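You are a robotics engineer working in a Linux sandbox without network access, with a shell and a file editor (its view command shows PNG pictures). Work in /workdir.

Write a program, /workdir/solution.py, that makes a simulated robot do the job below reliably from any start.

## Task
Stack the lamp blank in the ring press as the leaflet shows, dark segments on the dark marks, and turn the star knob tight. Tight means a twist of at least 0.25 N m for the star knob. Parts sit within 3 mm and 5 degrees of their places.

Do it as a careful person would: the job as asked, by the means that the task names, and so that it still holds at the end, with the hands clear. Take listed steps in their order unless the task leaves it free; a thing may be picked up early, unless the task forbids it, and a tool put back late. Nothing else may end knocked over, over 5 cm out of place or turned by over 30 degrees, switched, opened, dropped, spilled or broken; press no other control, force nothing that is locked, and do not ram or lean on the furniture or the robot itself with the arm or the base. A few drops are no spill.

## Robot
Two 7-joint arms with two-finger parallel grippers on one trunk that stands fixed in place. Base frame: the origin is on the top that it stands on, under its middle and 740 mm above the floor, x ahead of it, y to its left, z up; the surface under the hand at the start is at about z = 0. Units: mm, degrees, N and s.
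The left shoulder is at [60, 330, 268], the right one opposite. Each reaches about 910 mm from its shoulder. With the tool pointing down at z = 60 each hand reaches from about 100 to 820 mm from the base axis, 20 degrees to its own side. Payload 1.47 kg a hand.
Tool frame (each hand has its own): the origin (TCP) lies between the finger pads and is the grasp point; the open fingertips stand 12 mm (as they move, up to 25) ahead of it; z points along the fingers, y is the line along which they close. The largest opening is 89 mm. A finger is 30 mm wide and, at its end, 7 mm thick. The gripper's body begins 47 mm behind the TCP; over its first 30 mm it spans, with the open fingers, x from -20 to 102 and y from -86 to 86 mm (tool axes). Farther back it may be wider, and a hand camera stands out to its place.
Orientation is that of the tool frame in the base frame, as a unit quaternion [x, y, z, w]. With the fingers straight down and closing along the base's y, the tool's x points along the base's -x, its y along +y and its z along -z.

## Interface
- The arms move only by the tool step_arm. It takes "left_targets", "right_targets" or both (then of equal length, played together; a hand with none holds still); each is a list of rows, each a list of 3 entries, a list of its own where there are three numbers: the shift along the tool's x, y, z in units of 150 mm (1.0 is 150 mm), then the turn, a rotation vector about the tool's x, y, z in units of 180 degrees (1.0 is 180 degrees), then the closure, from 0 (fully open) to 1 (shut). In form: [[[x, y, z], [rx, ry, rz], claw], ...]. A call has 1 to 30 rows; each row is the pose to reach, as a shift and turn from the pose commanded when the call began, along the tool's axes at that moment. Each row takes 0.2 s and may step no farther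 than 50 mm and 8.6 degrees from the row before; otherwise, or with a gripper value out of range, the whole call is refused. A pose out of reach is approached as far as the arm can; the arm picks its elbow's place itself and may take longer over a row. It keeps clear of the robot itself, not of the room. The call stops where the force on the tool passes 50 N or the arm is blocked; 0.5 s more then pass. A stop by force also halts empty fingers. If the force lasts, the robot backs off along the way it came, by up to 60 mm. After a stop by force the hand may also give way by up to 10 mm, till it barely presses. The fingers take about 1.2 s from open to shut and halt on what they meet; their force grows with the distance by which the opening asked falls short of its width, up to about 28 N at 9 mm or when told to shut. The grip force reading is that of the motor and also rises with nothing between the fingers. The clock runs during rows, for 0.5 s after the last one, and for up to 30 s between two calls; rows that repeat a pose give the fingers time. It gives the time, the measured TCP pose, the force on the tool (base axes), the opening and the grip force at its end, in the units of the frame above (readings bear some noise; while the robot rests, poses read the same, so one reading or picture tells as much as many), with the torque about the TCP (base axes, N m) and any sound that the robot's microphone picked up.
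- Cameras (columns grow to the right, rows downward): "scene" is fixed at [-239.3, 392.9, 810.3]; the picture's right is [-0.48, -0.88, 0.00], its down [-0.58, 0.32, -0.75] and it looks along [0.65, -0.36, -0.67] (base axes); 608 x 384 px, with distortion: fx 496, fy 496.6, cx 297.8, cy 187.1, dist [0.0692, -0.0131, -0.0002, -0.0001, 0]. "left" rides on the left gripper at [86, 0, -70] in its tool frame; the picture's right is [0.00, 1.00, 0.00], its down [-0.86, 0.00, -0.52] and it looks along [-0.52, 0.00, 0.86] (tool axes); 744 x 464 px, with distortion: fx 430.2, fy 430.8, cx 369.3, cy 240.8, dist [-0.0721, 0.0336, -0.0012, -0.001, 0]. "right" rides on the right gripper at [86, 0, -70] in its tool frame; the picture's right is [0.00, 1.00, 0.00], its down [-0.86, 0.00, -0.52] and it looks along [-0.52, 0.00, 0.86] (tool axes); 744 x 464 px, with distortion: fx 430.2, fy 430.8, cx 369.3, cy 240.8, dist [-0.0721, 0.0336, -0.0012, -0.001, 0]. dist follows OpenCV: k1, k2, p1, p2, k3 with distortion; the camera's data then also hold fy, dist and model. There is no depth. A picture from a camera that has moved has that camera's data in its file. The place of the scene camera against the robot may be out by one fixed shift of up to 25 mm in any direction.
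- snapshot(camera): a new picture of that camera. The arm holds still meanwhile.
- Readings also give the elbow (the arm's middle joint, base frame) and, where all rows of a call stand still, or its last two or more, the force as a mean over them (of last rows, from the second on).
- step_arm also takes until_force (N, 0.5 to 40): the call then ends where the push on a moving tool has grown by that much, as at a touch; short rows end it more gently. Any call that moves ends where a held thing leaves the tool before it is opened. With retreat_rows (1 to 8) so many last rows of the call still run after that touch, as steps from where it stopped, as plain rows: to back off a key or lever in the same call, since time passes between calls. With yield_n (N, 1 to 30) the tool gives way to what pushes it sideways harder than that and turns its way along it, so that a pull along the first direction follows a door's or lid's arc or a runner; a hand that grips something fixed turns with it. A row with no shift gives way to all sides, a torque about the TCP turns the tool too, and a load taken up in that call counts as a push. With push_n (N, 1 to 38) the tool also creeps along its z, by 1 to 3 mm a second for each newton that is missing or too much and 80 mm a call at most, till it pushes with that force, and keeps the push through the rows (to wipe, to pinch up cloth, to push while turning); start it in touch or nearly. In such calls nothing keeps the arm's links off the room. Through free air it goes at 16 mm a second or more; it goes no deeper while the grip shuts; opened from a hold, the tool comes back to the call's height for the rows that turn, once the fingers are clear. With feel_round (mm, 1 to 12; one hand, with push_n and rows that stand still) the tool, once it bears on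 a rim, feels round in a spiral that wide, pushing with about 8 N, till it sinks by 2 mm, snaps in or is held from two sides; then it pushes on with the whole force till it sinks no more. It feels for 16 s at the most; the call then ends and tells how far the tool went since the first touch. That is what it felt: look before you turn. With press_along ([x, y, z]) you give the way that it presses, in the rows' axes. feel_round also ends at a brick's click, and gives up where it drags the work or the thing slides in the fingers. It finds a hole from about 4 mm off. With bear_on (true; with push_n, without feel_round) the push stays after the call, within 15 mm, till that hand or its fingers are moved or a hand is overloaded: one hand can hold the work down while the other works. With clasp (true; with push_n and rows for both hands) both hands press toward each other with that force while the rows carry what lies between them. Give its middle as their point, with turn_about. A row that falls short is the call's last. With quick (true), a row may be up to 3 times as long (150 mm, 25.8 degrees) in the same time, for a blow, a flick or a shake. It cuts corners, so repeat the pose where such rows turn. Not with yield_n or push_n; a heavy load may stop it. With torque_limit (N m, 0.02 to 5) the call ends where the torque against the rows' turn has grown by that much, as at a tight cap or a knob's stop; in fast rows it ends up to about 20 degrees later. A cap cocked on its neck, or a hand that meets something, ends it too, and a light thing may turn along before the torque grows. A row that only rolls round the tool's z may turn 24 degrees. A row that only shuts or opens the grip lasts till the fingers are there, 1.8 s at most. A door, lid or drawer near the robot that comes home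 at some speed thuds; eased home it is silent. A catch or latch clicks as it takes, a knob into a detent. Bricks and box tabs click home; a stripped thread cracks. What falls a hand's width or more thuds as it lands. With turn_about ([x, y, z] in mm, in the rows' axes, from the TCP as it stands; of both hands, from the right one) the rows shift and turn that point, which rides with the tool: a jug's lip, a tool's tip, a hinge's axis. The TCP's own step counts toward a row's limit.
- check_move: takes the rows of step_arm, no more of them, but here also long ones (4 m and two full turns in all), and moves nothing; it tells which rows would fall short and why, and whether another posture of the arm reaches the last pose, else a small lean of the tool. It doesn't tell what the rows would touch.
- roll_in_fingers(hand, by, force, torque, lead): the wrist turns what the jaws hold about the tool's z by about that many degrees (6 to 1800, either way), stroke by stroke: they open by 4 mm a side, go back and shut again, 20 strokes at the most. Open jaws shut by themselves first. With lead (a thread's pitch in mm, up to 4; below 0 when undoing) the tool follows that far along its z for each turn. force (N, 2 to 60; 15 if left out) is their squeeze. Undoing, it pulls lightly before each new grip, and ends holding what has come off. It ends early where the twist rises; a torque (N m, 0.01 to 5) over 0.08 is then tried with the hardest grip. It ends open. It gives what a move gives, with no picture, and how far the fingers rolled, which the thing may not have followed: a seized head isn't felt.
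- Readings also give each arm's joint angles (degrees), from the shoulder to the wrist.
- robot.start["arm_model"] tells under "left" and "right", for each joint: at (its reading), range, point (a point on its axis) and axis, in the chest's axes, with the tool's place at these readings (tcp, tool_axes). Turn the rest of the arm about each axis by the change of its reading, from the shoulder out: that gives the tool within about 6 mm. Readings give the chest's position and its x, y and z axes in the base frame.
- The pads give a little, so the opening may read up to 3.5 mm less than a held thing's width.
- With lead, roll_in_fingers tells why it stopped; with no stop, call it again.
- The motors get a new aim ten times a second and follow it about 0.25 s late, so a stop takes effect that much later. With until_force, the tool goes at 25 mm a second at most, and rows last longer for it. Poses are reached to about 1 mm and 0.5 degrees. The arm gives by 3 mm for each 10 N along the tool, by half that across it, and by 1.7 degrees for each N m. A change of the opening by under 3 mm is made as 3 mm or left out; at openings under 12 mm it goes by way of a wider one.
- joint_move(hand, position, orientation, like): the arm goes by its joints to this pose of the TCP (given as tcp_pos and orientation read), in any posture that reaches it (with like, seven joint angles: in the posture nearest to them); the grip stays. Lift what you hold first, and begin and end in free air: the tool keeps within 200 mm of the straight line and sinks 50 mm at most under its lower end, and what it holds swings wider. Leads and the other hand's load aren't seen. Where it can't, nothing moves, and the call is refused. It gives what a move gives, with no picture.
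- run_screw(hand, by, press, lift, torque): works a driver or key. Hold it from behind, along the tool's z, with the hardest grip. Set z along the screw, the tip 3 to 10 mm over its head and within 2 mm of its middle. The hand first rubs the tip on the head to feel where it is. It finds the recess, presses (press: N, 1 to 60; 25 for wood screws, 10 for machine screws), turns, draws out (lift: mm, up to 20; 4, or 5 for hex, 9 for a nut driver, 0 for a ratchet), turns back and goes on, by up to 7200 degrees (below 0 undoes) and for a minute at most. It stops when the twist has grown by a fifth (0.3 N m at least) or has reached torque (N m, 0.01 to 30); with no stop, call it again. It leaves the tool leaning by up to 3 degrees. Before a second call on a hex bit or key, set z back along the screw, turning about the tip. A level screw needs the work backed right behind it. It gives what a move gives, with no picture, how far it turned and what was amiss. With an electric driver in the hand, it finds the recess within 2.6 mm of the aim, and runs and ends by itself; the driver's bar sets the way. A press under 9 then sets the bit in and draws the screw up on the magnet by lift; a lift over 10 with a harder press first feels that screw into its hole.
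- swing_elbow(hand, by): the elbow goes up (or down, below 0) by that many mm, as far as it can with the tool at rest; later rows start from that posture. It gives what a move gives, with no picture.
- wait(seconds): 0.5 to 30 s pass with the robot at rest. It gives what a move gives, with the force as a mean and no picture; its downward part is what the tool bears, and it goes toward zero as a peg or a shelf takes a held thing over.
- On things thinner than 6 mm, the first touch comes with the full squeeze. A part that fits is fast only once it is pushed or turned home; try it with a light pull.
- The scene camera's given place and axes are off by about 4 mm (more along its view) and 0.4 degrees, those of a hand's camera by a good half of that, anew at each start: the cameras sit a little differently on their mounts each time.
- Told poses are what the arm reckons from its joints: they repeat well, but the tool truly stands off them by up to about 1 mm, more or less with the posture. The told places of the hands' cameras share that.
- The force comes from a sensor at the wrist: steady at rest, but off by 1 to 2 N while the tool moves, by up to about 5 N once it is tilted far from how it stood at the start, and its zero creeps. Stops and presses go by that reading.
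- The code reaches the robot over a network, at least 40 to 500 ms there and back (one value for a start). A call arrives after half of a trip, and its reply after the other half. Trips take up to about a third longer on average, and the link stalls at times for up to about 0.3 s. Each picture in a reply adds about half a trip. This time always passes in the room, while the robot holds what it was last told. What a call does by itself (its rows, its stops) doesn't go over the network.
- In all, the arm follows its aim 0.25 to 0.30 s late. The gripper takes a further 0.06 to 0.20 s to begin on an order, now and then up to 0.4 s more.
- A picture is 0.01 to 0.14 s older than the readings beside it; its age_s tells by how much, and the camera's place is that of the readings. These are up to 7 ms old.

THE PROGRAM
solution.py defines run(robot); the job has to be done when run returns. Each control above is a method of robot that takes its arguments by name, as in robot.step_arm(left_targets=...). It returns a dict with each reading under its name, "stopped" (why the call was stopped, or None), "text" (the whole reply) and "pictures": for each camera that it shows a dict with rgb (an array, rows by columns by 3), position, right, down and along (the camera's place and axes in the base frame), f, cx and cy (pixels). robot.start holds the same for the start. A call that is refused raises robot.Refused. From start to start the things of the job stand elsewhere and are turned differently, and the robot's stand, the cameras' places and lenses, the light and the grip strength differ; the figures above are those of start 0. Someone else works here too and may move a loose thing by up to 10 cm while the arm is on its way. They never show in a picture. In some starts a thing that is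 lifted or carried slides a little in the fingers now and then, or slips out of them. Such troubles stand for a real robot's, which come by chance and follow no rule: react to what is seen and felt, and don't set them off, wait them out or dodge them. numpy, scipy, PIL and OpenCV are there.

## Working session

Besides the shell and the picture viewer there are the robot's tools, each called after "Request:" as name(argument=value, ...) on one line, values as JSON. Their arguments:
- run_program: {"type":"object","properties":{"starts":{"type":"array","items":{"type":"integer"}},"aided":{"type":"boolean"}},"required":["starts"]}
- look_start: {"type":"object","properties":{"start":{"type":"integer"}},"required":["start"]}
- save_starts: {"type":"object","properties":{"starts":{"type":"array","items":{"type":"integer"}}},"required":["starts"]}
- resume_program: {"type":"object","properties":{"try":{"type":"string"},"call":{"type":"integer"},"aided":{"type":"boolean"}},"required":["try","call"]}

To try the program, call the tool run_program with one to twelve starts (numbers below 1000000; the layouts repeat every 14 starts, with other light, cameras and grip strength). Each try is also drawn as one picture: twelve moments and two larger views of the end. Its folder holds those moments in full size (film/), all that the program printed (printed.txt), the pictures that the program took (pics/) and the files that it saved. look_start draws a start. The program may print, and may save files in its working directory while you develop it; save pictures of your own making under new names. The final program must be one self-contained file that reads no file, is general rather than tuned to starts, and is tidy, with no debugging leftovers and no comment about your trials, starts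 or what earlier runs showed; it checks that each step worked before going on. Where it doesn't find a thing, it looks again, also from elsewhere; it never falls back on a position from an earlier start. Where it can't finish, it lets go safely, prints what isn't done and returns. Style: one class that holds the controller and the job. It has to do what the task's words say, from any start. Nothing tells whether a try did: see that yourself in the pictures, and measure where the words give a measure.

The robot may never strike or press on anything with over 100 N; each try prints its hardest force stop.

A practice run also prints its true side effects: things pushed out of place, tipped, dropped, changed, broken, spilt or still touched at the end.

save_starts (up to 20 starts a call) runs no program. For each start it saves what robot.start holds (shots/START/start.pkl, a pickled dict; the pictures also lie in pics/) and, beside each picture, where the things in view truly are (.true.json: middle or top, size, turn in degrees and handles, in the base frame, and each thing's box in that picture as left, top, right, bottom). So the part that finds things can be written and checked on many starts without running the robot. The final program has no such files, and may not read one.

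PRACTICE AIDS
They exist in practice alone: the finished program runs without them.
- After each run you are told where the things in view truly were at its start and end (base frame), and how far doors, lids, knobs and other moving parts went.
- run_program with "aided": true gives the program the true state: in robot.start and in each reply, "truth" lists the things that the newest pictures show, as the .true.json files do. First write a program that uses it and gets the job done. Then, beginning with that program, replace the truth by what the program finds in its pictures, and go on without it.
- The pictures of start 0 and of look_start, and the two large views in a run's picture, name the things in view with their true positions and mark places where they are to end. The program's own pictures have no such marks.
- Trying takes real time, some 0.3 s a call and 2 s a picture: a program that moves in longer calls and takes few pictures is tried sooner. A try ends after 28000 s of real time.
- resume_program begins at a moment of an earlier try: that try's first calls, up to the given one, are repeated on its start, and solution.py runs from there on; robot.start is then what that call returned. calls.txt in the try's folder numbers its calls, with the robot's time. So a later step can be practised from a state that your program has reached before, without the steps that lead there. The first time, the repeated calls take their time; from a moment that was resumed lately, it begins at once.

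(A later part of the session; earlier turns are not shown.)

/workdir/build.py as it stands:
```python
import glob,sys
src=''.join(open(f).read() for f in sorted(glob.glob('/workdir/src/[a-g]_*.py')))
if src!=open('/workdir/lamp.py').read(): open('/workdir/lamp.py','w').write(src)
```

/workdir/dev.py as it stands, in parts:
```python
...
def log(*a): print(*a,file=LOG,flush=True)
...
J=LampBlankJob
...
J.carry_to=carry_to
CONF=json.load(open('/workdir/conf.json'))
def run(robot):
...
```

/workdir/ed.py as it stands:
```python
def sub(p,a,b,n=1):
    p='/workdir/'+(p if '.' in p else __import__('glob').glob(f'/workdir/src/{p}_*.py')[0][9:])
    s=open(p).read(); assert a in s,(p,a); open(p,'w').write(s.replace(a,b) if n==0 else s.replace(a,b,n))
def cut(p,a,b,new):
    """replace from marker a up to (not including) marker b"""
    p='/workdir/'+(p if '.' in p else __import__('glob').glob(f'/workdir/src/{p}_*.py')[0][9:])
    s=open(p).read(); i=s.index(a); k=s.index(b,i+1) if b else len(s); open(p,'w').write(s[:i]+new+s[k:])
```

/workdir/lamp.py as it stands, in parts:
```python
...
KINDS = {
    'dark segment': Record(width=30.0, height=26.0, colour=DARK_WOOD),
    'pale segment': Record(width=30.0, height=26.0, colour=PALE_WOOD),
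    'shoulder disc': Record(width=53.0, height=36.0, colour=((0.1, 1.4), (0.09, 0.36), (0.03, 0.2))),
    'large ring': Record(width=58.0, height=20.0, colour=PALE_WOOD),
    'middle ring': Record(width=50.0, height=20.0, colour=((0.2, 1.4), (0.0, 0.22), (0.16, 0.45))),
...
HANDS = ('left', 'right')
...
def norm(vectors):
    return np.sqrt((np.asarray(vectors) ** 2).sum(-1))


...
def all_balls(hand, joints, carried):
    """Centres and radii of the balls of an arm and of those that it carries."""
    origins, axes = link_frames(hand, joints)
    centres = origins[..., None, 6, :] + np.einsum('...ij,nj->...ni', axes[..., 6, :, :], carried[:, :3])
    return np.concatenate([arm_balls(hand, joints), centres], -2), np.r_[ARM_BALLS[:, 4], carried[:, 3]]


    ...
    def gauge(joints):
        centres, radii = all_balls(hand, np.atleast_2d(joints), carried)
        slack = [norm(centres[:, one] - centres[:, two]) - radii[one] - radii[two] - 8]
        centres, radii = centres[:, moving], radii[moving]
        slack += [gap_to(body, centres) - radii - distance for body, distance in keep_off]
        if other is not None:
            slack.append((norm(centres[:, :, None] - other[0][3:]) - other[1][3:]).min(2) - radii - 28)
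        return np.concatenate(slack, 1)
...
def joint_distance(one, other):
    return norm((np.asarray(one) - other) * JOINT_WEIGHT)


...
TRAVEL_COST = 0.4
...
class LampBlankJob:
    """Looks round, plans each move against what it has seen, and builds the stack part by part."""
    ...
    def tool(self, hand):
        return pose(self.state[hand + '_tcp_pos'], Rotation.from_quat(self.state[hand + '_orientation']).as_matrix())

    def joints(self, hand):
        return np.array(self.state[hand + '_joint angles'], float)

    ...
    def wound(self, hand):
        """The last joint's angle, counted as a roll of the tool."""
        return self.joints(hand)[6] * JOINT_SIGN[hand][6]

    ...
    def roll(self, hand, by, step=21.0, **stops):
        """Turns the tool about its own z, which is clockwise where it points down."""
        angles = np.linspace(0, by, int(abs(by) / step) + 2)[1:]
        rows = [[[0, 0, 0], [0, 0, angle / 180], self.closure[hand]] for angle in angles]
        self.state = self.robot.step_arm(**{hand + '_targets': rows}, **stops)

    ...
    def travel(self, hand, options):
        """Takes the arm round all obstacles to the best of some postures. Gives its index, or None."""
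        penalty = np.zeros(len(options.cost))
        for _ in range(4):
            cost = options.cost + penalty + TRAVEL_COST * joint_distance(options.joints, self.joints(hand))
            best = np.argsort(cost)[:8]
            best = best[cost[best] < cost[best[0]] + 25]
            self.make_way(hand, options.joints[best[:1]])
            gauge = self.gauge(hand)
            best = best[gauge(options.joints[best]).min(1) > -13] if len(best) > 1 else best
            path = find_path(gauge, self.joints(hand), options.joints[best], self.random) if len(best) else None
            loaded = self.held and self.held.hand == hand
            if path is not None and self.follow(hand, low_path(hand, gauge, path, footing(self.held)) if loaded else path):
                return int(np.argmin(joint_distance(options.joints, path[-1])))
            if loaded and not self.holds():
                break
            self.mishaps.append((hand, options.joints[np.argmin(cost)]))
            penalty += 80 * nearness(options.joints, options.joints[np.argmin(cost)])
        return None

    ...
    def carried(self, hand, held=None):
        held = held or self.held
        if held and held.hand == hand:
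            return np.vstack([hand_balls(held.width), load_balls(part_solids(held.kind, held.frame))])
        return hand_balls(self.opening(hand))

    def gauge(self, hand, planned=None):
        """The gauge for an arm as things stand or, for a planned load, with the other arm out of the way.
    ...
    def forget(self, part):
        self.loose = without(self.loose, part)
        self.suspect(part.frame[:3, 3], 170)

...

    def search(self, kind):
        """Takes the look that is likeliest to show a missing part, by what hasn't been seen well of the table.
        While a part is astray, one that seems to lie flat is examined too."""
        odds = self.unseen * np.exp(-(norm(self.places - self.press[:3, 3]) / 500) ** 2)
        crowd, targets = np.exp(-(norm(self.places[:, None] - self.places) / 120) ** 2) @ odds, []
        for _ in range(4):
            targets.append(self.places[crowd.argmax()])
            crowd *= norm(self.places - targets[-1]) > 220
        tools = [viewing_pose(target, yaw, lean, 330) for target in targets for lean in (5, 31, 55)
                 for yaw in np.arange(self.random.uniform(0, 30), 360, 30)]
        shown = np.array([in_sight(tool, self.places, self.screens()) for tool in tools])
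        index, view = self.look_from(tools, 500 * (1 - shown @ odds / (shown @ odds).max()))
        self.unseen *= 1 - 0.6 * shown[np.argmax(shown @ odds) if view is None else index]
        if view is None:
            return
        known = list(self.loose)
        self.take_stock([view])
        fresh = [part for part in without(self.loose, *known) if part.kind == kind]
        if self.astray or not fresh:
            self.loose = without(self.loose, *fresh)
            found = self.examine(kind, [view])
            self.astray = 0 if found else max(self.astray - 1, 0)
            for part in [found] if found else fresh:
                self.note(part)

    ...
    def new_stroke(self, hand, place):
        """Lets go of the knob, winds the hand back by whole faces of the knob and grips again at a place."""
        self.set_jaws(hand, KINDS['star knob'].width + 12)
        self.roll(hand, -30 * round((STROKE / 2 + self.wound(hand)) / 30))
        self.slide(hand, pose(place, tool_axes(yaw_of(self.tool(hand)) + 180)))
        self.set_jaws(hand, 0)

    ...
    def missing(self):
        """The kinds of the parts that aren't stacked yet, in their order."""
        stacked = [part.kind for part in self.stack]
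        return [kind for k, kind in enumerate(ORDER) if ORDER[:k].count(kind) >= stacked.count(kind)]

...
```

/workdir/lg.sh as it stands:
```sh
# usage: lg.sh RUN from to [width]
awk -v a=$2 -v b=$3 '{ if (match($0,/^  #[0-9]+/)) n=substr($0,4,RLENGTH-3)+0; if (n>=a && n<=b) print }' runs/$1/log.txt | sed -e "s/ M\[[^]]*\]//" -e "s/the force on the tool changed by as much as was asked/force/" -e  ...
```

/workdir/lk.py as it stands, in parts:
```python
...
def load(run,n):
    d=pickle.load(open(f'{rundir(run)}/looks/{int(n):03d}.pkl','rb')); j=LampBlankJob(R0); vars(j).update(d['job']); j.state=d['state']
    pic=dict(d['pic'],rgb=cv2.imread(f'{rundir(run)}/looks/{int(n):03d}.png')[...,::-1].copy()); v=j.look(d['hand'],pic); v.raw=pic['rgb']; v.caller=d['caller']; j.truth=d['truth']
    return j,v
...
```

```bash
cd /workdir && sed -n 98,285p src/d_find.py; cat lk.py
```

```text
def stencil(view, kind, frame, step, half):
    """A part's silhouette as a view shows it on the level of its top, on a square grid round the part."""
    out, top, eye = np.zeros((2 * half + 1,) * 2, np.uint8), frame[2, 3] + KINDS[kind].height, view.frame[:3, 3]
    for outline, bottom, upper in prisms(kind):
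        rims = [carry(frame, at_height(outline, z)) for z in (bottom, upper)]
        rims = [(eye + (rim - eye) * (top - eye[2]) / (rim[:, 2:] - eye[2]) - frame[:3, 3])[:, :2] for rim in rims]
        for share in np.linspace(0, 1, 5):
            corners = (rims[0] * share + rims[1] * (1 - share)) / step + half
            cv2.fillPoly(out, [np.round(corners * 16).astype(np.int32)], 1, shift=4)
    return out


def match_part(view, image, mask, kind, near, slack):
    """The best place of a part's silhouette in a view's part image, within slack of a flat pose."""
    size = norm(prisms(kind)[0][0]).max() + 38
    step = size / 45
    centre = flat_pose(*near[:2, 3], z=near[2, 3])
    points = level_grid(centre, size + slack, step, near[2, 3] + KINDS[kind].height)
    pixels = project(view, points)
    patch = (sample(image, pixels) - 0.5) * sample(mask, pixels)
    best = (-1, near)
    for yaw in range(0, 360, 15) if 'segment' in kind else (0,):
        inside = stencil(view, kind, centre @ flat_pose(0, 0, yaw), step, 45)
        around = cv2.dilate(inside, cv2.getStructuringElement(cv2.MORPH_ELLIPSE, (9, 9))) - inside
        rim = inside - cv2.erode(inside, np.ones((7, 7), np.uint8))
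        pattern = (inside / inside.sum() + rim / rim.sum()) / 2 - around / around.sum()
        _, score, _, (column, row) = cv2.minMaxLoc(cv2.matchTemplate(patch, pattern.astype(np.float32), cv2.TM_CCORR))
        if score > best[0]:
            best = (score, flat_pose(*points[row + 45, column + 45, :2], yaw, near[2, 3]))
    return best


def top_colour(views, masks, kind, frame):
    """The middle colour of a part's top, or None where no view shows it."""
    outline, _, top = prisms(kind)[0 if kind == 'shoulder disc' else -1]
    points = carry(frame, np.vstack([at_height(outline * share, top) for share in (0.55, 0.7, 0.8)]))
    colours = np.vstack([sample(view.rgb, project(view, points))[sample(mask, project(view, points)) > 0]
                         for view, mask in zip(views, masks)])
    return np.median(colours, 0) if len(colours) >= len(points) / 2 else None


def hues(rgb):
    """Brightness, yellowness and the redness that goes beyond it."""
    red, green, blue = np.moveaxis(rgb, -1, 0)
    yellowness = (green - blue) / (green + blue + 0.08)
    return np.stack([rgb.mean(-1), yellowness, (red - green) / (red + green + 0.08) - 0.6 * yellowness], -1)


def colour_miss(kind, rgb):
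    """How far colours lie outside those of a kind of part."""
    found = hues(rgb)
    return np.abs(found - found.clip(*np.transpose(KINDS[kind].colour))) @ (0.1, 1, 1)


def colour_fits(kind, colour):
    return colour is not None and colour_miss(kind, colour) == 0


def footprint(view, z, step):
    """A grid on the level z over what a view shows, as far as that is near enough to be of use."""
    height, width = view.clear.shape
    rim = on_level(view, [(x, y) for x in (0, width / 2, width) for y in (0, height)], z)[:, :2]
    rim = np.clip(rim, view.frame[:2, 3] - 750, view.frame[:2, 3] + 750)
    return level_grid(flat_pose(*(rim.min(0) + rim.max(0)) / 2), np.ptp(rim, axis=0).max() / 2, step, z)


def ring_mean(image, inner, outer, step):
    line = np.arange(-int(outer / step), int(outer / step) + 1) * step
    radius = np.hypot(*np.meshgrid(line, line))
    ring = ((radius >= inner) & (radius <= outer)).astype(np.float32)
    return cv2.filter2D(image, -1, ring / ring.sum())


def spot_guesses(view, mask, kind, z=0.0):
    """Places of the washer by its dark hole, or of the knob by the orange dot on black."""
    step, points = 2.0, footprint(view, z + KINDS[kind].height, 2.0)
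    pixels = project(view, points)
    bright, warm = tones(sample(view.rgb, pixels))
    seen = ring_mean(sample(mask, pixels).astype(np.float32), 0, 12, step) > 0.9
    if kind == 'washer':
        face = ring_mean(bright, 8, 14, step)
        uneven = np.sqrt(np.abs(ring_mean(bright ** 2, 8, 14, step) - face ** 2))
        score = (face - ring_mean(bright, 0, 3, step) - 2 * uneven) / (face + 0.1) * (ring_mean(warm, 8, 14, step) < 0.16)
    else:
        score = 1.5 * (ring_mean(warm, 0, 5, step) - ring_mean(warm, 10, 17, step)) * (ring_mean(bright, 10, 17, step) < 1.2)
    score = (score * seen).astype(np.float32)
    peaks = np.argwhere((score > 0.17) & (score == cv2.dilate(score, np.ones((15, 15), np.uint8))))
    peaks = sorted(peaks, key=lambda peak: -score[tuple(peak)])[:4]
    return [[(kind, flat_pose(*points[tuple(peak)][:2], yaw, z)) for yaw in ((0,) if kind == 'washer' else (0, 15, 30, 45))]
            for peak in peaks]


def blob_guesses(view, image, mask, kinds):
    """For each patch of wood in a view, the kinds whose colour and silhouette it has, with their places."""
    patches = cv2.morphologyEx((image > 0.5).astype(np.uint8) * mask, cv2.MORPH_OPEN, np.ones((5, 5), np.uint8))
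    guesses = []
    for outline in cv2.findContours(patches, cv2.RETR_EXTERNAL, cv2.CHAIN_APPROX_SIMPLE)[0]:
        rim = on_level(view, outline[:, 0], 15)[:, :2].astype(np.float32)
        centre, radius = cv2.minEnclosingCircle(rim)
        if cv2.contourArea(rim) < 600 or radius > 220:
            continue
        matches = []
        for kind in kinds:
            size = norm(prisms(kind)[0][0]).max()
            if radius > 0.7 * size:
                score, frame = match_part(view, image, mask, kind, flat_pose(*centre), abs(radius - size) + 12)
                if score > 0.45 and colour_fits(kind, top_colour([view], [mask], kind, frame)):
                    matches.append((score, kind, frame))
        guesses.append([(kind, frame) for score, kind, frame in matches if score > max(matches)[0] - 0.15])
    return guesses


def confirm(views, masks, guesses, known=None):
    """The best of some guesses at one thing once they are fitted to all views, or None if none holds.
    Where the thing is known to lie, its colour doesn't count."""
    fits = []
    for kind, frame in guesses:
        near = min(norm(view.frame[:3, 3] - frame[:3, 3]) for view in views) < 280
        frame, share, count = fit_edges(views, masks, part_edges(kind), frame, reaches=(11, 8) * int(near) + (5, 4, 3, 2, 2))
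        expected = known is not None and apart(frame, known) < 6
        if share > 0.5 and count > 25 and (expected or colour_fits(kind, top_colour(views, masks, kind, frame))):
            fits.append(Record(kind=kind, frame=frame, share=share, count=count))
    return max(fits, key=lambda fit: fit.share, default=None)


def find_parts(views, masks):
    """All parts that lie flat on the table in the unmasked regions of the views."""
    parts, masks = [], [mask.copy() for mask in masks]
    for view, mask in zip(views, masks):
        image, known = wood_image(view), -1
        while known < len(parts):
            known = len(parts)
            for guesses in (blob_guesses(view, image, mask, WOODEN) + spot_guesses(view, mask, 'washer')
                            + spot_guesses(view, mask, 'star knob')):
                part = confirm(views, masks, guesses)
                if part and all(apart(part.frame, other.frame) > 28 for other in parts):
                    parts.append(part)
                    blank_part(views, masks, part.kind, part.frame)
    return parts


def blank_part(views, masks, kind, frame, rim=2):
    for view, mask in zip(views, masks):
        for outline, bottom, top in prisms(kind):
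            blank_out(view, mask, carry(frame, np.vstack([at_height(outline, bottom), at_height(outline, top)])), rim)


def share_shown(view, mask, kind, frame):
    """How much of a part's top lies in a view's mask."""
    outline, _, top = prisms(kind)[0 if kind == 'shoulder disc' else -1]
    points = np.vstack([at_height(outline * share, top) for share in (0.4, 0.7, 1.0)])
    return (sample(mask, project(view, carry(frame, points))) > 0).mean()


def find_again(view, mask, part):
    """A known part near the place where it was last seen, or None."""
    guesses = [(part.kind, part.frame)]
    if part.kind in WOODEN:
        guesses.append((part.kind, match_part(view, wood_image(view), mask, part.kind, part.frame, 16)[1]))
    else:
        guesses += [guess for group in spot_guesses(view, mask, part.kind) for guess in group
                    if apart(guess[1], part.frame) < 20]
    return confirm([view], [mask], guesses, part.frame)


def lies_at(view, mask, kind, seat):
    """Whether a view shows a part's top edges where they are when it lies in a seat."""
    outline, _, top = prisms(kind)[-1]
    frame, share, count = fit_edges([view], [mask], edges_of(outline, top, 2.5), seat, (3, 3, 0.3, 1e-3, 1e-3, 4),
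                                    (6, 4, 3, 2, 2), faint=True)
    return share > 0.62 and count > 30 and apart(frame, seat) < 3


def ridge_images(view):
    """For eight directions in a view, where the colour steps sharply across that direction, even in shadow."""
    logs, ridges = np.log(view.rgb + 0.05), []
    slope_x, slope_y = cv2.Sobel(logs, -1, 1, 0) / 8, cv2.Sobel(logs, -1, 0, 1) / 8
    across, down = np.meshgrid(np.arange(-6, 7), np.arange(-6, 7))
    for x, y in circle(1, 16)[:8]:
        line = np.exp(-((across * x + down * y) / 0.7) ** 2 - ((across * y - down * x) / 4) ** 2)
        step = norm(cv2.filter2D(float(x) * slope_x + float(y) * slope_y, -1, line / line.sum()))
        ridges.append(ramp(step / (cv2.GaussianBlur(step, (0, 0), 2.5) + 0.006), 0.7, 1.35))
    return np.array(ridges)


def ridge_scores(view, ridges, edges, frames):
    """For each of some poses of a shape, how much of its edges lies on ridges that run the same way."""
    pixels = project(view, np.einsum('fij,nj->fni', frames[:, :3, :3], edges[:, :3]) + frames[:, None, :3, 3])
import pickle,glob,sys,os,numpy as np,cv2
import build
from lamp import *
from cam import save,grid
np.set_printoptions(precision=2,suppress=True,linewidth=180)
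class R0:
    start={}
def rundir(r): return r if '/' in str(r) else glob.glob(f'/workdir/runs/{r}*')[0]
def load(run,n):
    d=pickle.load(open(f'{rundir(run)}/looks/{int(n):03d}.pkl','rb')); j=LampBlankJob(R0); vars(j).update(d['job']); j.state=d['state']
    pic=dict(d['pic'],rgb=cv2.imread(f'{rundir(run)}/looks/{int(n):03d}.png')[...,::-1].copy()); v=j.look(d['hand'],pic); v.raw=pic['rgb']; v.caller=d['caller']; j.truth=d['truth']
    return j,v
def dots(im,v,frame,edges,col):
    for u in project(v,carry(frame,edges[:,:3])): cv2.circle(im,tuple(np.round(u*4).astype(int)),4,col,-1,cv2.LINE_AA,2)
def overlay(j,v,gain=1.0):
    im=np.clip(v.raw*gain,0,255).astype(np.uint8)
    cv2.drawContours(im,cv2.findContours(v.clear,cv2.RETR_LIST,cv2.CHAIN_APPROX_NONE)[0],-1,(0,255,0),1)
    if j.press is not None: dots(im,v,j.press,press_edges(),(0,255,255))
    for p in j.loose+j.stack: dots(im,v,p.frame,part_edges(p.kind),(255,0,255))
    if j.held: dots(im,v,j.tool(j.held.hand)@j.held.frame,part_edges(j.held.kind),(255,255,0))
    return im
if __name__=='__main__':
    ims=[]
    for n in sys.argv[2:]:
        run,n=n.split(':') if ':' in n else (sys.argv[1],n)
        j,v=load(run,n); im=overlay(j,v); cv2.putText(im,f'{n} {v.caller}',(5,20),0,.6,(255,255,0),2); ims.append(im)
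    save('a',grid(ims,2) if len(ims)>1 else ims[0])
```

```bash
cd /workdir && cat > /tmp/e1.py <<'E'
from ed import *
sub('g','''    def search(self, kind):
''','''    def doubt_surplus(self):
        """Where a kind has more parts than it should, one was mistaken: the least sure one is to be found anew."""
        for kind in KINDS:
            parts = [part for part in self.loose if part.kind == kind]
            if len(parts) > self.missing().count(kind):
                part = max(parts, key=lambda part: part.seen_from)
                if part.seen_from > 380 or self.random.random() < 0.4:
                    self.forget(part)

    def search(self, kind):
''')
sub('g','''        odds = self.unseen * np.exp(''','''        self.doubt_surplus()
        odds = self.unseen * np.exp(''')
E
PYTHONPATH=.:$PYTHONPATH python3 /tmp/e1.py && python3 build.py && python3 ev.py 037_start3 037_start79 037_start81 | cut -c1-900
```

```text
037_start3 s2#93 forget:dark segment; s2#93 forget:dark segment; s2#93 pick-FAIL; s2#96 moved11.0:dark segment; s3#118 fetch; s4#168 forget:washer; s7#245 fetch; s13#437 feel[-1.3,-1.4,-3.1]; s13#519 END stack 14 real 1081s
037_start79 s1#49 refused; s2#75 refused; s3#89 fetch; s6#201 pick-FAIL; s6#201 search; s6#203 ex:pale(216.4,-109.4,0.3 y-116.9 t0.9); s6#216 refused; s8#268 slid(-1,3,-0deg); s8#276 feel[1.8,-0.7,-80.1]; s11#343 slid(-2,0,2deg); s11#346 feel[-0.1,0.9,-40.3]; s12#358 SOUND:TOP stopped in row 6 (left hand): the held thing left the tool; s12#359 pick-FAIL; s12#359 search; s12#362 ex:washer(174.2,154.2,0.0 y47.5 t0.1); s13#382 fetch; s13#484 END stack 14 real 1009s
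037_start81 s0#15 near-16idx181; s2#84 slid(-2,4,-3deg); s3#95 fetch; s3#117 refused; s3#118 refused; s3#119 near-30idx504; s3#120 refused; s3#121 near-39idx504; s3#122 refused; s3#122 travel-FAIL; s3#122 travel-FAIL; s3#123 near-27idx504; s3#132 slid(-2,2,10deg); s4#177 slid(-6,9,1deg); s5#205 refused; s12#375 SOUND:TOP stopped in row 6 (left hand): the held thing left the tool; s12#376 pick-FAIL; s12#376 search; s12#383 ex:washer(330.8,-131.2,0.2 y141.9 t0.7) [18s]; s12#399 feel[0.2,-0.5,-1.7]; s13#403 fetch; s13#507 END stack 14 real 1233s
```

Request:
run_program(starts=[17,85,86,92,80,82], aided=true)

```text
start 17: the program ran to its end; ended at 903 s after 507 calls; force stops 0; side effects: none; picture: runs/038_start17/film.png
truly, at the start (base frame, mm): dark segment middle [589.0, 152.0, 13.0], turned -39.0 degrees; pale segment middle [223.0, 1.0, 13.0], turned -7.0 degrees; dark segment middle [840.0, 77.0, 13.0], turned 23.0 degrees; pale segment middle [33.0, 121.0, 13.0], turned 54.0 degrees; dark segment middle [683.0, 337.0, 13.0], turned 138.0 degrees; pale segment middle [-105.0, 172.0, 13.0], turned -3.0 degrees; dark segment middle [807.0, 263.0, 13.0], turned -7.0 degrees; pale segment middle [257.0, 199.0, 13.0], turned -61.0 degrees; shoulder disc middle [630.0, -58.0, 18.0], turned -115.0 degrees; large neck ring middle [120.0, 61.0, 10.0], turned 68.0 degrees; middle neck ring middle [307.0, -123.0, 10.0], turned 53.0 degrees; small neck ring middle [213.0, 119.0, 10.0], turned 39.0 degrees; thick washer middle [205.0, -67.0, 5.0], turned 41.0 degrees; star knob middle [683.0, 103.0, 15.0], turned 158.0 degrees; leaflet middle [633.0, -52.0, 87.0], turned -95.0 degrees
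truly, at the end (base frame, mm): pale segment middle [452.0, 12.0, 31.0], turned 45.0 degrees; pale segment middle [453.0, 97.0, 31.0], turned 135.0 degrees; dark segment middle [470.0, 54.0, 31.0], turned 90.0 degrees; dark segment middle [410.0, 115.0, 31.0], turned -180.0 degrees; shoulder disc middle [411.0, 55.0, 62.0], turned -34.0 degrees; large neck ring middle [409.0, 54.0, 90.0], turned 10.0 degrees; middle neck ring middle [410.0, 55.0, 110.0], turned 15.0 degrees; small neck ring middle [409.0, 54.0, 130.0], turned 0.0 degrees; thick washer middle [409.0, 55.0, 144.0], turned -18.0 degrees; star knob middle [410.0, 55.0, 164.0], turned -2.0 degrees; leaflet middle [656.0, -50.0, 84.0], turned -95.0 degrees
Done.
stack 14 real 1065

start 85: the program ran to its end; ended at 1045 s after 535 calls; force stops 0; side effects: none; picture: runs/038_start85/film.png
truly, at the start (base frame, mm): dark segment middle [213.0, -369.0, 13.0], turned -159.0 degrees; pale segment middle [40.0, -450.0, 13.0], turned -45.0 degrees; dark segment middle [200.0, 58.0, 13.0], turned -143.0 degrees; pale segment middle [332.0, -221.0, 13.0], turned 87.0 degrees; dark segment middle [31.0, 140.0, 13.0], turned 45.0 degrees; pale segment middle [254.0, -578.0, 13.0], turned -174.0 degrees; dark segment middle [75.0, 220.0, 13.0], turned -138.0 degrees; pale segment middle [16.0, -622.0, 13.0], turned -16.0 degrees; shoulder disc middle [399.0, 143.0, 18.0], turned 142.0 degrees; large neck ring middle [324.0, -332.0, 10.0], turned 177.0 degrees; middle neck ring middle [142.0, -457.0, 10.0], turned 176.0 degrees; small neck ring middle [177.0, -542.0, 10.0], turned 127.0 degrees; thick washer middle [287.0, -453.0, 5.0], turned 175.0 degrees; star knob middle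 [217.0, 257.0, 15.0], turned 67.0 degrees
truly, at the end (base frame, mm): dark segment middle [195.0, -130.0, 31.0], turned 180.0 degrees; dark segment middle [135.0, -189.0, 31.0], turned -90.0 degrees; pale segment middle [237.0, -148.0, 31.0], turned 135.0 degrees; shoulder disc middle [195.0, -190.0, 62.0], turned -87.0 degrees; large neck ring middle [195.0, -190.0, 90.0], turned 108.0 degrees; middle neck ring middle [195.0, -190.0, 110.0], turned 168.0 degrees; small neck ring middle [195.0, -190.0, 130.0], turned 145.0 degrees; thick washer middle [195.0, -189.0, 144.0], turned -155.0 degrees; star knob middle [195.0, -190.0, 164.0], turned -162.0 degrees
Done.
stack 14 real 1371

start 86: the program ran to its end; ended at 1132 s after 586 calls; force stops 0; side effects: none; picture: runs/038_start86/film.png
truly, at the start (base frame, mm): dark segment middle [200.0, 302.0, 13.0], turned 84.0 degrees; pale segment middle [92.0, -38.0, 13.0], turned -10.0 degrees; dark segment middle [417.0, 12.0, 13.0], turned 81.0 degrees; pale segment middle [254.0, -121.0, 13.0], turned 141.0 degrees; dark segment middle [479.0, 394.0, 13.0], turned 21.0 degrees; pale segment middle [-97.0, -255.0, 13.0], turned 63.0 degrees; dark segment middle [595.0, 315.0, 13.0], turned -101.0 degrees; pale segment middle [-187.0, -45.0, 13.0], turned -159.0 degrees; shoulder disc middle [482.0, 175.0, 18.0], turned -36.0 degrees; large neck ring middle [55.0, -137.0, 10.0], turned 123.0 degrees; middle neck ring middle [293.0, -36.0, 10.0], turned 37.0 degrees; small neck ring middle [83.0, 178.0, 10.0], turned 54.0 degrees; thick washer middle [324.0, -109.0, 5.0], turned 69.0 degrees; star knob middle [253.0, 498.0, 15.0], turned 143.0 degrees; leaflet middle [499.0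, -210.0, 133.0], turned -141.0 degrees
truly, at the end (base frame, mm): dark segment middle [175.0, 38.0, 31.0], turned -44.0 degrees; dark segment middle [174.0, 125.0, 31.0], turned -135.0 degrees; pale segment middle [156.0, 81.0, 31.0], turned -89.0 degrees; shoulder disc middle [216.0, 82.0, 62.0], turned -109.0 degrees; large neck ring middle [215.0, 81.0, 90.0], turned 149.0 degrees; middle neck ring middle [216.0, 81.0, 110.0], turned 63.0 degrees; small neck ring middle [216.0, 81.0, 130.0], turned 60.0 degrees; thick washer middle [216.0, 81.0, 144.0], turned 38.0 degrees; star knob middle [216.0, 81.0, 164.0], turned 126.0 degrees; leaflet middle [499.0, -210.0, 133.0], turned -141.0 degrees
Done.
stack 14 real 1498

start 92: the program ran to its end; ended at 1054 s after 582 calls; force stops 0; side effects: none; picture: runs/038_start92/film.png
truly, at the start (base frame, mm): dark segment middle [124.0, 513.0, 13.0], turned 142.0 degrees; pale segment middle [17.0, 187.0, 13.0], turned -88.0 degrees; dark segment middle [244.0, 604.0, 13.0], turned 92.0 degrees; dark segment middle [-72.0, 485.0, 13.0], turned 123.0 degrees; pale segment middle [112.0, -46.0, 13.0], turned 61.0 degrees; dark segment middle [374.0, 268.0, 13.0], turned -137.0 degrees; shoulder disc middle [281.0, 460.0, 18.0], turned -1.0 degrees; large neck ring middle [75.0, -159.0, 10.0], turned 163.0 degrees; middle neck ring middle [438.0, -9.0, 10.0], turned 56.0 degrees; thick washer middle [356.0, 100.0, 5.0], turned -46.0 degrees; star knob middle [421.0, 545.0, 15.0], turned 142.0 degrees; leaflet middle [606.0, 152.0, 133.0], turned -94.0 degrees
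truly, at the end (base frame, mm): dark segment middle [256.0, 210.0, 31.0], turned 90.0 degrees; dark segment middle [197.0, 270.0, 31.0], turned 180.0 degrees; dark segment middle [196.0, 150.0, 31.0], turned 0.0 degrees; pale segment middle [238.0, 168.0, 31.0], turned 45.0 degrees; shoulder disc middle [194.0, 210.0, 62.0], turned 15.0 degrees; large neck ring middle [195.0, 210.0, 90.0], turned 92.0 degrees; middle neck ring middle [195.0, 210.0, 110.0], turned 108.0 degrees; small neck ring middle [196.0, 210.0, 130.0], turned -135.0 degrees; thick washer middle [196.0, 210.0, 144.0], turned -36.0 degrees; star knob middle [195.0, 210.0, 164.0], turned 6.0 degrees; leaflet middle [606.0, 152.0, 133.0], turned -94.0 degrees
Done.
stack 14 real 1178

start 80: the program ran to its end; ended at 839 s after 448 calls; force stops 0; side effects: none; picture: runs/038_start80/film.png
truly, at the start (base frame, mm): dark segment middle [455.0, -147.0, 13.0], turned 38.0 degrees; pale segment middle [534.0, 195.0, 13.0], turned -22.0 degrees; dark segment middle [627.0, 199.0, 13.0], turned -109.0 degrees; pale segment middle [285.0, 130.0, 13.0], turned -56.0 degrees; dark segment middle [866.0, 66.0, 13.0], turned 1.0 degrees; pale segment middle [132.0, 197.0, 13.0], turned 33.0 degrees; dark segment middle [874.0, 164.0, 13.0], turned -111.0 degrees; pale segment middle [384.0, 235.0, 13.0], turned 116.0 degrees; shoulder disc middle [678.0, -73.0, 18.0], turned -50.0 degrees; large neck ring middle [293.0, -81.0, 10.0], turned 101.0 degrees; middle neck ring middle [260.0, 35.0, 10.0], turned 111.0 degrees; small neck ring middle [187.0, 39.0, 10.0], turned 167.0 degrees; thick washer middle [92.0, 66.0, 5.0], turned 22.0 degrees; star knob middle [653.0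, 110.0, 15.0], turned -133.0 degrees; leaflet middle [450.0, -338.0, 133.0], turned -174.0 degrees
truly, at the end (base frame, mm): dark segment middle [520.0, 55.0, 31.0], turned 90.0 degrees; dark segment middle [400.0, 55.0, 31.0], turned -90.0 degrees; pale segment middle [417.0, 12.0, 31.0], turned -45.0 degrees; pale segment middle [418.0, 98.0, 31.0], turned -135.0 degrees; dark segment middle [460.0, 116.0, 31.0], turned 180.0 degrees; pale segment middle [503.0, 97.0, 31.0], turned 135.0 degrees; shoulder disc middle [460.0, 56.0, 62.0], turned 72.0 degrees; large neck ring middle [461.0, 55.0, 90.0], turned 59.0 degrees; middle neck ring middle [460.0, 56.0, 110.0], turned 109.0 degrees; small neck ring middle [461.0, 55.0, 130.0], turned 108.0 degrees; thick washer middle [460.0, 56.0, 144.0], turned -58.0 degrees; star knob middle [460.0, 55.0, 164.0], turned -118.0 degrees; leaflet middle [450.0, -338.0, 133.0], turned -174.0 degrees
Done.
stack 14 real 990

start 82: the program ran to its end; ended at 733 s after 422 calls; force stops 0; side effects: none; picture: runs/038_start82/film.png
truly, at the start (base frame, mm): dark segment middle [406.0, -228.0, 13.0], turned 120.0 degrees; pale segment middle [606.0, -12.0, 13.0], turned -95.0 degrees; dark segment middle [158.0, -143.0, 13.0], turned 60.0 degrees; pale segment middle [486.0, 147.0, 13.0], turned 44.0 degrees; dark segment middle [260.0, -81.0, 13.0], turned 113.0 degrees; pale segment middle [594.0, 85.0, 13.0], turned -46.0 degrees; dark segment middle [75.0, -100.0, 13.0], turned 179.0 degrees; pale segment middle [802.0, -96.0, 13.0], turned 170.0 degrees; shoulder disc middle [205.0, 119.0, 18.0], turned 17.0 degrees; large neck ring middle [681.0, 28.0, 10.0], turned 106.0 degrees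; middle neck ring middle [385.0, 149.0, 10.0], turned -69.0 degrees; small neck ring middle [637.0, -122.0, 10.0], turned -164.0 degrees; thick washer middle [589.0, 172.0, 5.0], turned -96.0 degrees; star knob middle [249.0, -227.0, 15.0], turned -160.0 degrees; leaflet middle [566.0, 322.0, 133.0], turned 5.0 degrees
truly, at the end (base frame, mm): dark segment middle [500.0, -55.0, 31.0], turned 90.0 degrees; pale segment middle [482.0, -97.0, 31.0], turned 45.0 degrees; dark segment middle [440.0, -115.0, 31.0], turned 0.0 degrees; pale segment middle [482.0, -13.0, 31.0], turned 135.0 degrees; shoulder disc middle [439.0, -54.0, 62.0], turned -2.0 degrees; large neck ring middle [439.0, -55.0, 90.0], turned -170.0 degrees; middle neck ring middle [440.0, -56.0, 110.0], turned -51.0 degrees; small neck ring middle [440.0, -55.0, 130.0], turned -104.0 degrees; thick washer middle [440.0, -56.0, 144.0], turned -15.0 degrees; star knob middle [440.0, -55.0, 164.0], turned -63.0 degrees
Done.
stack 14 real 987
```

```bash
cd /workdir
python3 ev.py 038 | cut -c1-1200; bash lg.sh 037_start81 108 134 230
```

```text
038_start17 s0#50 slid(-4,2,-2deg); s1#74 refused; s3#132 refused; s5#192 refused; s7#242 fetch; s8#314 feel; s8#317 feel[1.8,0.2,-1.5]; s13#507 END stack 14 real 1065s
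038_start80 s0#16 near-16idx181; s3#91 fetch; s6#209 refused; s10#312 feel[-0.9,-0.4,-60.2]; s13#386 feel[0.0,0.6,-0.3]; s13#448 END stack 14 real 990s
038_start82 s7#205 pick-FAIL; s7#205 search; s7#210 ex:pale(605.8,-72.7,0.3 y177.1 t0.5) [8s]; s10#295 feel[0.0,-0.4,-2.4]; s12#335 feel[-0.4,-1.5,-0.2]; s13#422 END stack 14 real 987s
038_start85 s2#67 fetch; s2#68 travel-FAIL; s2#68 pick-FAIL; s2#68 fetch; s2#75 forget:dark segment; s2#75 forget:dark segment; s2#75 pick-FAIL; s2#75 fetch; s3#133 fetch; s4#202 refused; s6#249 fetch; s7#324 feel[-1.2,-0.7,-0.8]; s11#425 feel[-2.8,0.5,-1.0]; s12#446 feel[-0.1,-0.1,-1.6]; s13#461 slid(-0,0,3deg); s13#473 feel[-1.3,-1.0,-1.3]; s13#535 END stack 14 real 1371s
038_start86 s3#89 fetch; s5#172 fetch; s5#215 refused; s6#229 fetch; s6#273 pick-FAIL; s6#273 search; s6#279 ex:pale(478.2,445.4,0.2 y-4.0 t0.4); s7#304 fetch; s7#333 refused; s7#368 feel[-0.6,-0.1,-1.3]; s7#368 near-13idx256; s11#470 feel[-0.6,-1.2,-0.5]; s13#510 slid(-0,1,2deg); s13#586 END stack 14 real 1498s
038_start92 s1#50 pick-FAIL; s1#50 search; s1#53 ex:dark(102.6,460.4,0.3 y49.4 t0.7); s3#110 fetch; s3#133 refused; s6#219 fetch; s6#233 slid(0,2,2deg); s7#272 fetch; s7#326 slid(0,6,8deg); s7#334 slid(-2,-3,-8deg); s10#417 feel[0.4,-1.6,-0.2]; s13#473 slid(-2,1,2deg); s13#582 END stack 14 real 1178s
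  #108 t203 step_ l 6  p[911.1 186.9  91.5] F[-0.6  0.7  1.3] op56.9 g27.4  
  #109 look left by check_hold
 fit_hold change [-0.2  0.1 -0.2  0.  -0.  -0. ] world (920.1,194.8,60.7 y-9.8 t0.2) true [921.0, 195.0, 75.0] yaw-10 tilt0
 pick -> True [19s]
  #110 t218 joint l  dq0 p[858.8  91.6  89.3] F[0.1 0.8 0.5] op56.9 g26.9  
  #111 t219 joint l  dq1 p[780.1  -2.8  89.3] F[-0.1  0.9 -0.3] op56.9 g26.5  
  #112 t221 joint l  dq1 p[667.3 -92.9 101.4] F[-0.3  1.   1.3] op56.9 g27.7  
  #113 t222 joint l  dq0 p[ 549.3 -154.5  100.4] F[-0.6  1.6  1.2] op56.9 g27.4  
  #114 t223 joint l  dq0 p[ 444.7 -126.6  101. ] F[-0.5  0.8  1.1] op56.9 g27.1  
  #115 t225 joint l  dq1 p[376.8 -96.9 101.1] F[-0.5  1.2  1.5] op56.9 g27.2  
  #116 t226 joint l  dq2 p[319.6 -93.3 100.5] F[-0.2  1.2  1. ] op56.9 g27.2  
  #117 joint_move REFUSED it found no way there; nothing moved
     from [ 95.3  25.4 -17.6 119.  -57.   62.2 136.8] to [ 95.6  35.4   0.1 108.2 -59.2  89.3 148.1] p [ 227.8 -112.2  107.6] slack -62 idx1098 sink0
  #118 joint_move REFUSED it found no way there; nothing moved
     from [ 95.3  25.4 -17.6 119.  -57.   62.2 136.8] to [ 95.5  30.4  -8.7 113.6 -58.1  75.7 142.4] p [ 276.6 -105.4  102.3] slack -42 idx1101 sink0
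  #119 t228 joint l  dq1 p[ 299.4 -100.   101. ] F[-0.7  1.1  1.2] op56.9 g26.6  
   NEAR -30 idx504 J[ 94.2  27.9 -11.9 116.1 -58.   69.5 140. ]
  #120 joint_move REFUSED it found no way there; nothing moved
     from [ 94.2  27.9 -11.9 116.1 -58.   69.5 140. ] to [ 95.5  30.4  -8.7 113.6 -58.1  75.7 142.4] p [ 276.6 -105.4  102.3] slack -42 idx1101 sink0
  #121 t229 joint l  dq1 p[ 287.7 -102.9  101.9] F[-0.4  1.   1.6] op56.9 g27.1  
   NEAR -39 idx504 J[ 95.7  29.1 -11.3 114.9 -57.5  72.2 140.7]
  #122 joint_move REFUSED it found no way there; nothing moved
     from [ 95.7  29.1 -11.3 114.9 -57.5  72.2 140.7] to [ 95.5  30.4  -8.7 113.6 -58.1  75.7 142.4] p [ 276.6 -105.4  102.3] slack -42 idx1101 sink0
 TRAVEL FAILED left
 carry_to[(180.0,-120.0,0.0 y0.0)] -> None [73s]
 TRAVEL FAILED left
 carry_to[(180.0,-120.0,0.0 y0.0)] -> None [44s]
 carry_to[(180.0,-120.0,0.0 y45.0)] -> None
 carry_to[(180.0,-120.0,0.0 y90.0)] -> None
  #123 t260 joint l  dq1 p[295.7 -96.1 100.6] F[-0.4  0.4  0.6] op56.9 g27.2  
   NEAR -27 idx504 J[ 90.4  25.   -8.7 118.  -57.   67.4 139.3]
  #124 t263 joint l  dq1 p[ 358.  -139.5  129.5] F[0.1 1.2 0.4] op56.9 g27.3  
  #125 t264 joint l  dq2 p[ 381.1 -193.3   84.4] F[-0.3  0.5  0.6] op56.9 g26.8  
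  #126 t266 joint l  dq4 p[ 414.8 -220.7  171.4] F[ 0.7 -0.2  1.5] op56.9 g27.1  
  #127 t268 joint l  dq1 p[ 422.8 -196.9  122.2] F[0.  0.2 0.4] op56.9 g26.8  
  #128 t270 joint l  dq1 p[ 354.3 -190.4  197.5] F[ 0.7 -0.2  0.4] op56.9 g27.3  
  #129 t272 joint l  dq3 p[ 325.1 -150.   102.4] F[ 0.5 -1.   0.3] op56.9 g26.9  
  #130 t274 joint l  dq0 p[ 281.4 -137.   101.6] F[ 0.8 -1.9  1.4] op56.9 g26.6  
  #131 t275 joint l  dq3 p[ 192.  -118.8   92.5] F[ 0.  -0.6  1.2] op56.9 g27.1  
 carry_to[(180.0,-120.0,0.0 y135.0)] -> [(180.0,-120.0,62.0 y135.0) (180.0,-120.0,0.0 y135.0)] [40s]
  #132 look left by check_hold
 fit_hold change [-1.6 -0.2  2.2  0.   9.6 -0. ] world (179.3,-119.8,59.0 y134.8 t9.4) true [182.0, -121.0, 73.0] yaw135 tilt6
  upd pale segment(120.1,23.4,0.0 y-133.9) by 0.8 true [121.0, 23.0, 13.0] yaw-134 tilt0
  #133 t280 step_ l 12 {uf8.0} p[ 192.1 -118.5   47.9] F[ 0.3 -0.9  1.1] op56.9 g27.3  
  #134 t284 step_ l 23 {uf4.0} p[ 191.7 -118.9   35.2] F[-0.2 -0.5  1.9] op56.9 g27.0 STOP stopped in row 14: force 
 touch_down[left (192.0,-118.8,36.6 y157.9 t124.2)] -> -1.35 [6s]
```

```bash
cd /workdir && ls runs/037_start81/travel* runs/038_start85/travel*; cat > t33.py <<'E'
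import pickle,sys,time
import numpy as np
import build
from lamp import *
np.set_printoptions(precision=0,suppress=True,linewidth=200)
S,state,hand,options=pickle.load(open(sys.argv[1],'rb'))
j=LampBlankJob(Record(start=state)); vars(j).update(S); j.state=state
other=HANDS[hand=='left']
print(hand,j.joints(hand),'other',j.joints(other),j.tool(other)[:3,3],'held',j.held and j.held.kind,len(options.cost))
cost=options.cost+TRAVEL_COST*joint_distance(options.joints,j.joints(hand))
g=j.gauge(hand); oc,orad=all_balls(other,j.joints(other),j.carried(other))
for k in np.argsort(cost)[:10]:
    q=options.joints[k]; s=g(q)[0]; c,r=all_balls(hand,q,j.carried(hand)); d=norm(c[:,None]-oc)-r[:,None]-orad
    a,b=np.unravel_index(d.argmin(),d.shape)
    print(round(cost[k]),q,'slack',s.min().round(),s.argmin(),len(s),'to other',d.min().round(),a,b,c[a],oc[b])
s=g(j.joints(hand))[0]; print('now',s.min(),s.argmin())
E
python3 t33.py runs/037_start81/travel122.pkl; python3 t33.py runs/038_start85/travel68.pkl; bash lg.sh 038_start85 66 80 200
```

```text
runs/037_start81/travel122.pkl
runs/038_start85/travel68.pkl
left [ 96.  29. -11. 115. -58.  72. 141.] other [  14.   15.  -17.   73.   -1.   70. -120.] [ 690. -346.  435.] held dark segment 18
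191 [ 66.  39.  38. 104. -63.  97. 153.] slack -70.0 1098 1122 to other -42.0 22 6 [  33. -196.  305.] [  54. -245.  321.]
191 [-103.  -35. -155.  105.  -56.   90.  150.] slack -66.0 1098 1122 to other -38.0 22 6 [  31. -192.  305.] [  54. -245.  321.]
192 [ 88.  33.  11. 105. -51.  85. 147.] slack -61.0 1098 1122 to other -33.0 22 6 [  29. -187.  305.] [  54. -245.  321.]
193 [-21. -89.  97. 107.  34.  73.  87.] slack -58.0 1101 1122 to other -30.0 25 5 [ -17. -208.  231.] [  40. -250.  268.]
195 [159.  89. -83. 107.  34.  73.  87.] slack -58.0 1101 1122 to other -30.0 25 5 [ -17. -208.  231.] [  40. -250.  268.]
199 [-20. -98.  91. 106.  43.  79.  81.] slack -58.0 1101 1122 to other -30.0 25 5 [ -17. -208.  231.] [  40. -250.  268.]
199 [ 47.  59.  68. 102. -81. 118. 159.] slack -79.0 1098 1122 to other -51.0 22 6 [  36. -205.  304.] [  54. -245.  321.]
202 [160.  98. -89. 106.  43.  79.  81.] slack -58.0 1101 1122 to other -30.0 25 5 [ -17. -208.  231.] [  40. -250.  268.]
216 [-124.  -46. -128.  103.  -70.  105.  156.] slack -75.0 1098 1122 to other -47.0 22 6 [  34. -200.  305.] [  54. -245.  321.]
218 [  42.   91.   94.  103. -110.  148.  156.] slack -75.0 1098 1122 to other -47.0 22 6 [  34. -200.  305.] [  54. -245.  321.]
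now -38.65806838904781 1101
right [-136.   -8.   19.  111.   -1.   74. -119.] other [  13.   31.   53.  110.    9.   67. -120.] [ 203. -122.  137.] held None 40
189 [-64. -40. 130. 130. -59. -56.  45.] slack -45.0 1045 1047 to other -17.0 39 5 [ 70. 215. 215.] [ 42. 250. 268.]
191 [-73. -34. 140. 132. -60. -50.  39.] slack -45.0 1045 1047 to other -17.0 39 5 [ 70. 215. 215.] [ 42. 250. 268.]
213 [-83. -30. 152. 133. -59. -44.  33.] slack -45.0 1045 1047 to other -17.0 39 5 [ 70. 215. 215.] [ 42. 250. 268.]
216 [-57. -47. 121. 129. -58. -63.  51.] slack -45.0 1045 1047 to other -17.0 39 5 [ 70. 215. 215.] [ 42. 250. 268.]
409 [   3.   74.   76.  130. -121.   27.   45.] slack -100.0 1024 1047 to other -72.0 18 26 [ 310. -109.  288.] [ 319. -122.  297.]
410 [   5.   67.   73.  129. -122.   21.   51.] slack -106.0 1023 1047 to other -78.0 17 25 [ 334. -139.  337.] [ 348. -121.  337.]
411 [   0.   82.   79.  132. -120.   34.   39.] slack -98.0 1025 1047 to other -70.0 19 28 [287. -86. 250.] [277. -98. 240.]
411 [   7.   61.   70.  128. -124.   16.   57.] slack -94.0 1023 1047 to other -66.0 17 25 [ 324. -130.  359.] [ 348. -121.  337.]
412 [  10.   57.   68.  126. -126.   12.   63.] slack -109.0 1022 1047 to other -81.0 16 25 [ 350. -142.  332.] [ 348. -121.  337.]
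415 [  12.   53.   65.  125. -129.    9.   69.] slack -111.0 1022 1047 to other -83.0 16 25 [ 344. -135.  349.] [ 348. -121.  337.]
now 141.97403417888003 1015
  #66 look left by leave_seated
  #67 t127 step_ l 2  p[ 203.1 -121.1  137.4] F[-0.3  0.2  0.3] op42.0 g0.0  
 lies_at True share0.98 n61 off0.6 (195.3,-129.7,18.0 y90.0) true [196.0, -130.0, 31.0] yaw90 tilt0
 leave_seated[(195.3,-129.7,18.0 y90.0) 102.10 (202.8,-121.7,137.5 y179.8 t143.7)] -> None [3s]
 put_in -> None [20s]
=== state 67 stack 2 loose 12 unseen 373
 plan -> plan[right dark segment(74.4,220.5,-0.0 y132.5) lean48 w57.4 play18 c198 spot(450.0,-60.0,0.0 y0.0)] [12s]
pick(plan[right dark segment(74.4,220.5,-0.0 y132.5) lean48 w57.4 play18 c198 spot(450.0,-60.0,0.0 y0.0)]) real176
  #68 t140 step_ r 1  p[-151.6 -732.8  325.7] F[-0.8  0.   0.9] op74.8 g0.1  
 TRAVEL FAILED right
 pick -> False [33s]
=== state 68 stack 2 loose 12 unseen 373
 plan -> plan[left dark segment(74.4,220.5,-0.0 y132.5) lean48 w57.4 play18 c202 spot(450.0,-60.0,0.0 y0.0)] [11s]
pick(plan[left dark segment(74.4,220.5,-0.0 y132.5) lean48 w57.4 play18 c202 spot(450.0,-60.0,0.0 y0.0)]) real220
  #69 t171 step_ l 1  p[ 202.9 -121.5  137.2] F[-0.2  0.3  0.3] op74.8 g0.0  
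  #70 t173 joint l  dq1 p[ 371.3 -170.4  248.4] F[-0.1  0.3  0.5] op74.8 g0.0  
  #71 t175 joint l  dq7 p[ 319.7 -227.4  340.2] F[-0.1  0.2  0.6] op74.8 g0.0  
  #72 t176 joint l  dq1 p[ 198.7 -157.9  189.4] F[-0.3  0.2  0.5] op74.8 g0.2  
  #73 t178 joint l  dq3 p[178.6 120.3  85. ] F[0.1 0.5 0.2] op74.8 g0.1  
  #74 t179 joint l  dq3 p[ 69.4 217.1  93.8] F[0.2 0.1 0.7] op74.8 g0.0  
  #75 look left by pick
 suspect[[ 74.4 220.5  -0. ] 170] -> None
 forget[dark segment(74.4,220.5,-0.0 y132.5)] -> None
 suspect[[ 74.4 220.5  -0. ] 170] -> None
 forget[dark segment(74.4,220.5,-0.0 y132.5)] -> None
 pick -> False [23s]
=== state 75 stack 2 loose 11 unseen 599
 plan -> plan[right dark segment(30.6,140.0,-0.0 y-44.6) lean0 w30 play18 c158 spot(450.0,-60.0,0.0 y0.0)] [4s]
pick(plan[right dark segment(30.6,140.0,-0.0 y-44.6) lean0 w30 play18 c158 spot(450.0,-60.0,0.0 y0.0)]) real246
  #76 t184 step_ r 1  p[-151.6 -732.8  325.6] F[-0.6 -0.3  0.6] op48.0 g0.1  
  #77 t204 joint l  dq1 p[107.2 172.  100.3] F[-0.3  0.3  0.8] op74.8 g0.1  
  #78 t205 joint l  dq1 p[159.6 139.2 119.6] F[-0.2  0.3  0.8] op74.8 g0.1  
  #79 t206 joint l  dq2 p[ 279.9 -132.3  273.9] F[-0.5 -0.4  1.1] op74.8 g0.0  
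  #80 t208 joint l  dq1 p[ 274.7 -212.2  524.6] F[0.1 0.4 0.3] op74.8 g0.0  
```

```bash
cd /workdir && cat > /tmp/e1.py <<'E'
from ed import *
sub('f',"""        for _ in range(4):
            cost = options.cost + penalty""","""        for least in (-13, -16, -19, -22):
            cost = options.cost + penalty""")
sub('f',"best = best[gauge(options.joints[best]).min(1) > -13] if len(best) > 1 else best","best = best[gauge(options.joints[best]).min(1) > least]")
sub('dev.py',"CONF=json.load","""_ti=J.tighten
def tighten(s,hand):
    r=_ti(s,hand)
    if r and CONF.get('probe'):
        def yaw():
            s.robot.snapshot(camera=hand); T=s.robot.truth; T=T['things'] if isinstance(T,dict) else T
            return [t['yaw'] for t in T if 'knob' in t['name']]
        s.new_stroke(hand,s.tool(hand)[:3,3]); out=[(0,yaw(),s.state[hand+'_wrist_torque'][2])]; w=s.wound(hand)
        for k in range(7):
            s.roll(hand,1.0+0.5*k,step=0.25); m=s.state[hand+'_wrist_torque'][2]; out.append((round(s.wound(hand)-w,1),yaw(),m))
        log('PROBE',out)
    return r
J.tighten=tighten
CONF=json.load""")
E
PYTHONPATH=.:$PYTHONPATH python3 /tmp/e1.py && python3 build.py && echo '{"probe":1}' > conf.json; grep -A3 "roll_" runs/038_start82/log.txt | cut -c1-330 | head; bash lg.sh 038_start82 405 416 200 | head -20
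```

```text
  #417 t727 roll_ l  {'by': 90, 'torque': 0.55, 'lead': 1.5} p[439.8 -54.8 184. ] F[-0.4 -0.2 -0.1] M[ 3. -7.  0.] op69.5 g0.1 STOP the twist at the wrist rose to the torque asked for fingers rolled: 9.0 | strokes: 2 | stopped: the twist at the wrist rose to the torque asked for
 tighten[left] -> True [160s]
  #418 t728 step_ l 1  p[439.8 -54.7 184. ] F[-0.3  0.1  0. ] M[-1. -5.  0.] op69.5 g0.0  
  #419 t729 step_ l 3  p[439.5 -54.3 217.3] F[-0.2 -0.2 -0.2] M[ 3. -4. -1.] op69.5 g0.1  
  #405 t697 step_ l 1  p[439.4 -55.7 185.5] F[-0.3  0.   0.3] op67.6 g0.1  
  #406 t699 step_ l 1  p[439.2 -55.7 186.3] F[-0.5 -0.1  0.3] op56.2 g27.9  
  #407 t702 step_ l 11 {'torque_limit': 0.15} p[439.9 -55.3 185.3] F[0.4 2.7 0.3] op56.2 g27.1  
  #408 t703 step_ l 1  p[439.5 -55.4 185.5] F[-0.5 -0.4 -0.2] op68.0 g0.0  
  #409 t706 step_ l 11  p[439.3 -55.9 186. ] F[-0.3 -0.1  0. ] op68.0 g0.0  
  #410 t706 step_ l 1  p[439.2 -55.3 185.1] F[-0.8 -0.3  0. ] op68.0 g0.1  
  #411 t708 step_ l 1  p[439.7 -54.9 185.3] F[-0.4 -0.1  0.2] op55.9 g27.0  
  #412 t710 step_ l 11 {'torque_limit': 0.15} p[439.9 -55.2 185. ] F[ 1.6 -3.4 -0.1] op55.9 g26.5 STOP stopped in row 4: the torque grew by the amount asked 
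  #413 t711 step_ l 1  p[439.9 -55.2 184.9] F[-0.4 -0.1  0. ] op67.6 g0.1  
  #414 t712 step_ l 3  p[440.  -55.5 185.1] F[-0.2 -0.6 -0.3] op67.6 g0.1  
  #415 t713 step_ l 1  p[439.1 -54.9 184.7] F[-0.2 -0.1 -0.2] op67.6 g0.1  
  #416 t715 step_ l 1  p[439.5 -54.9 185.3] F[-1.1  0.7  1.9] op55.9 g27.6  
```

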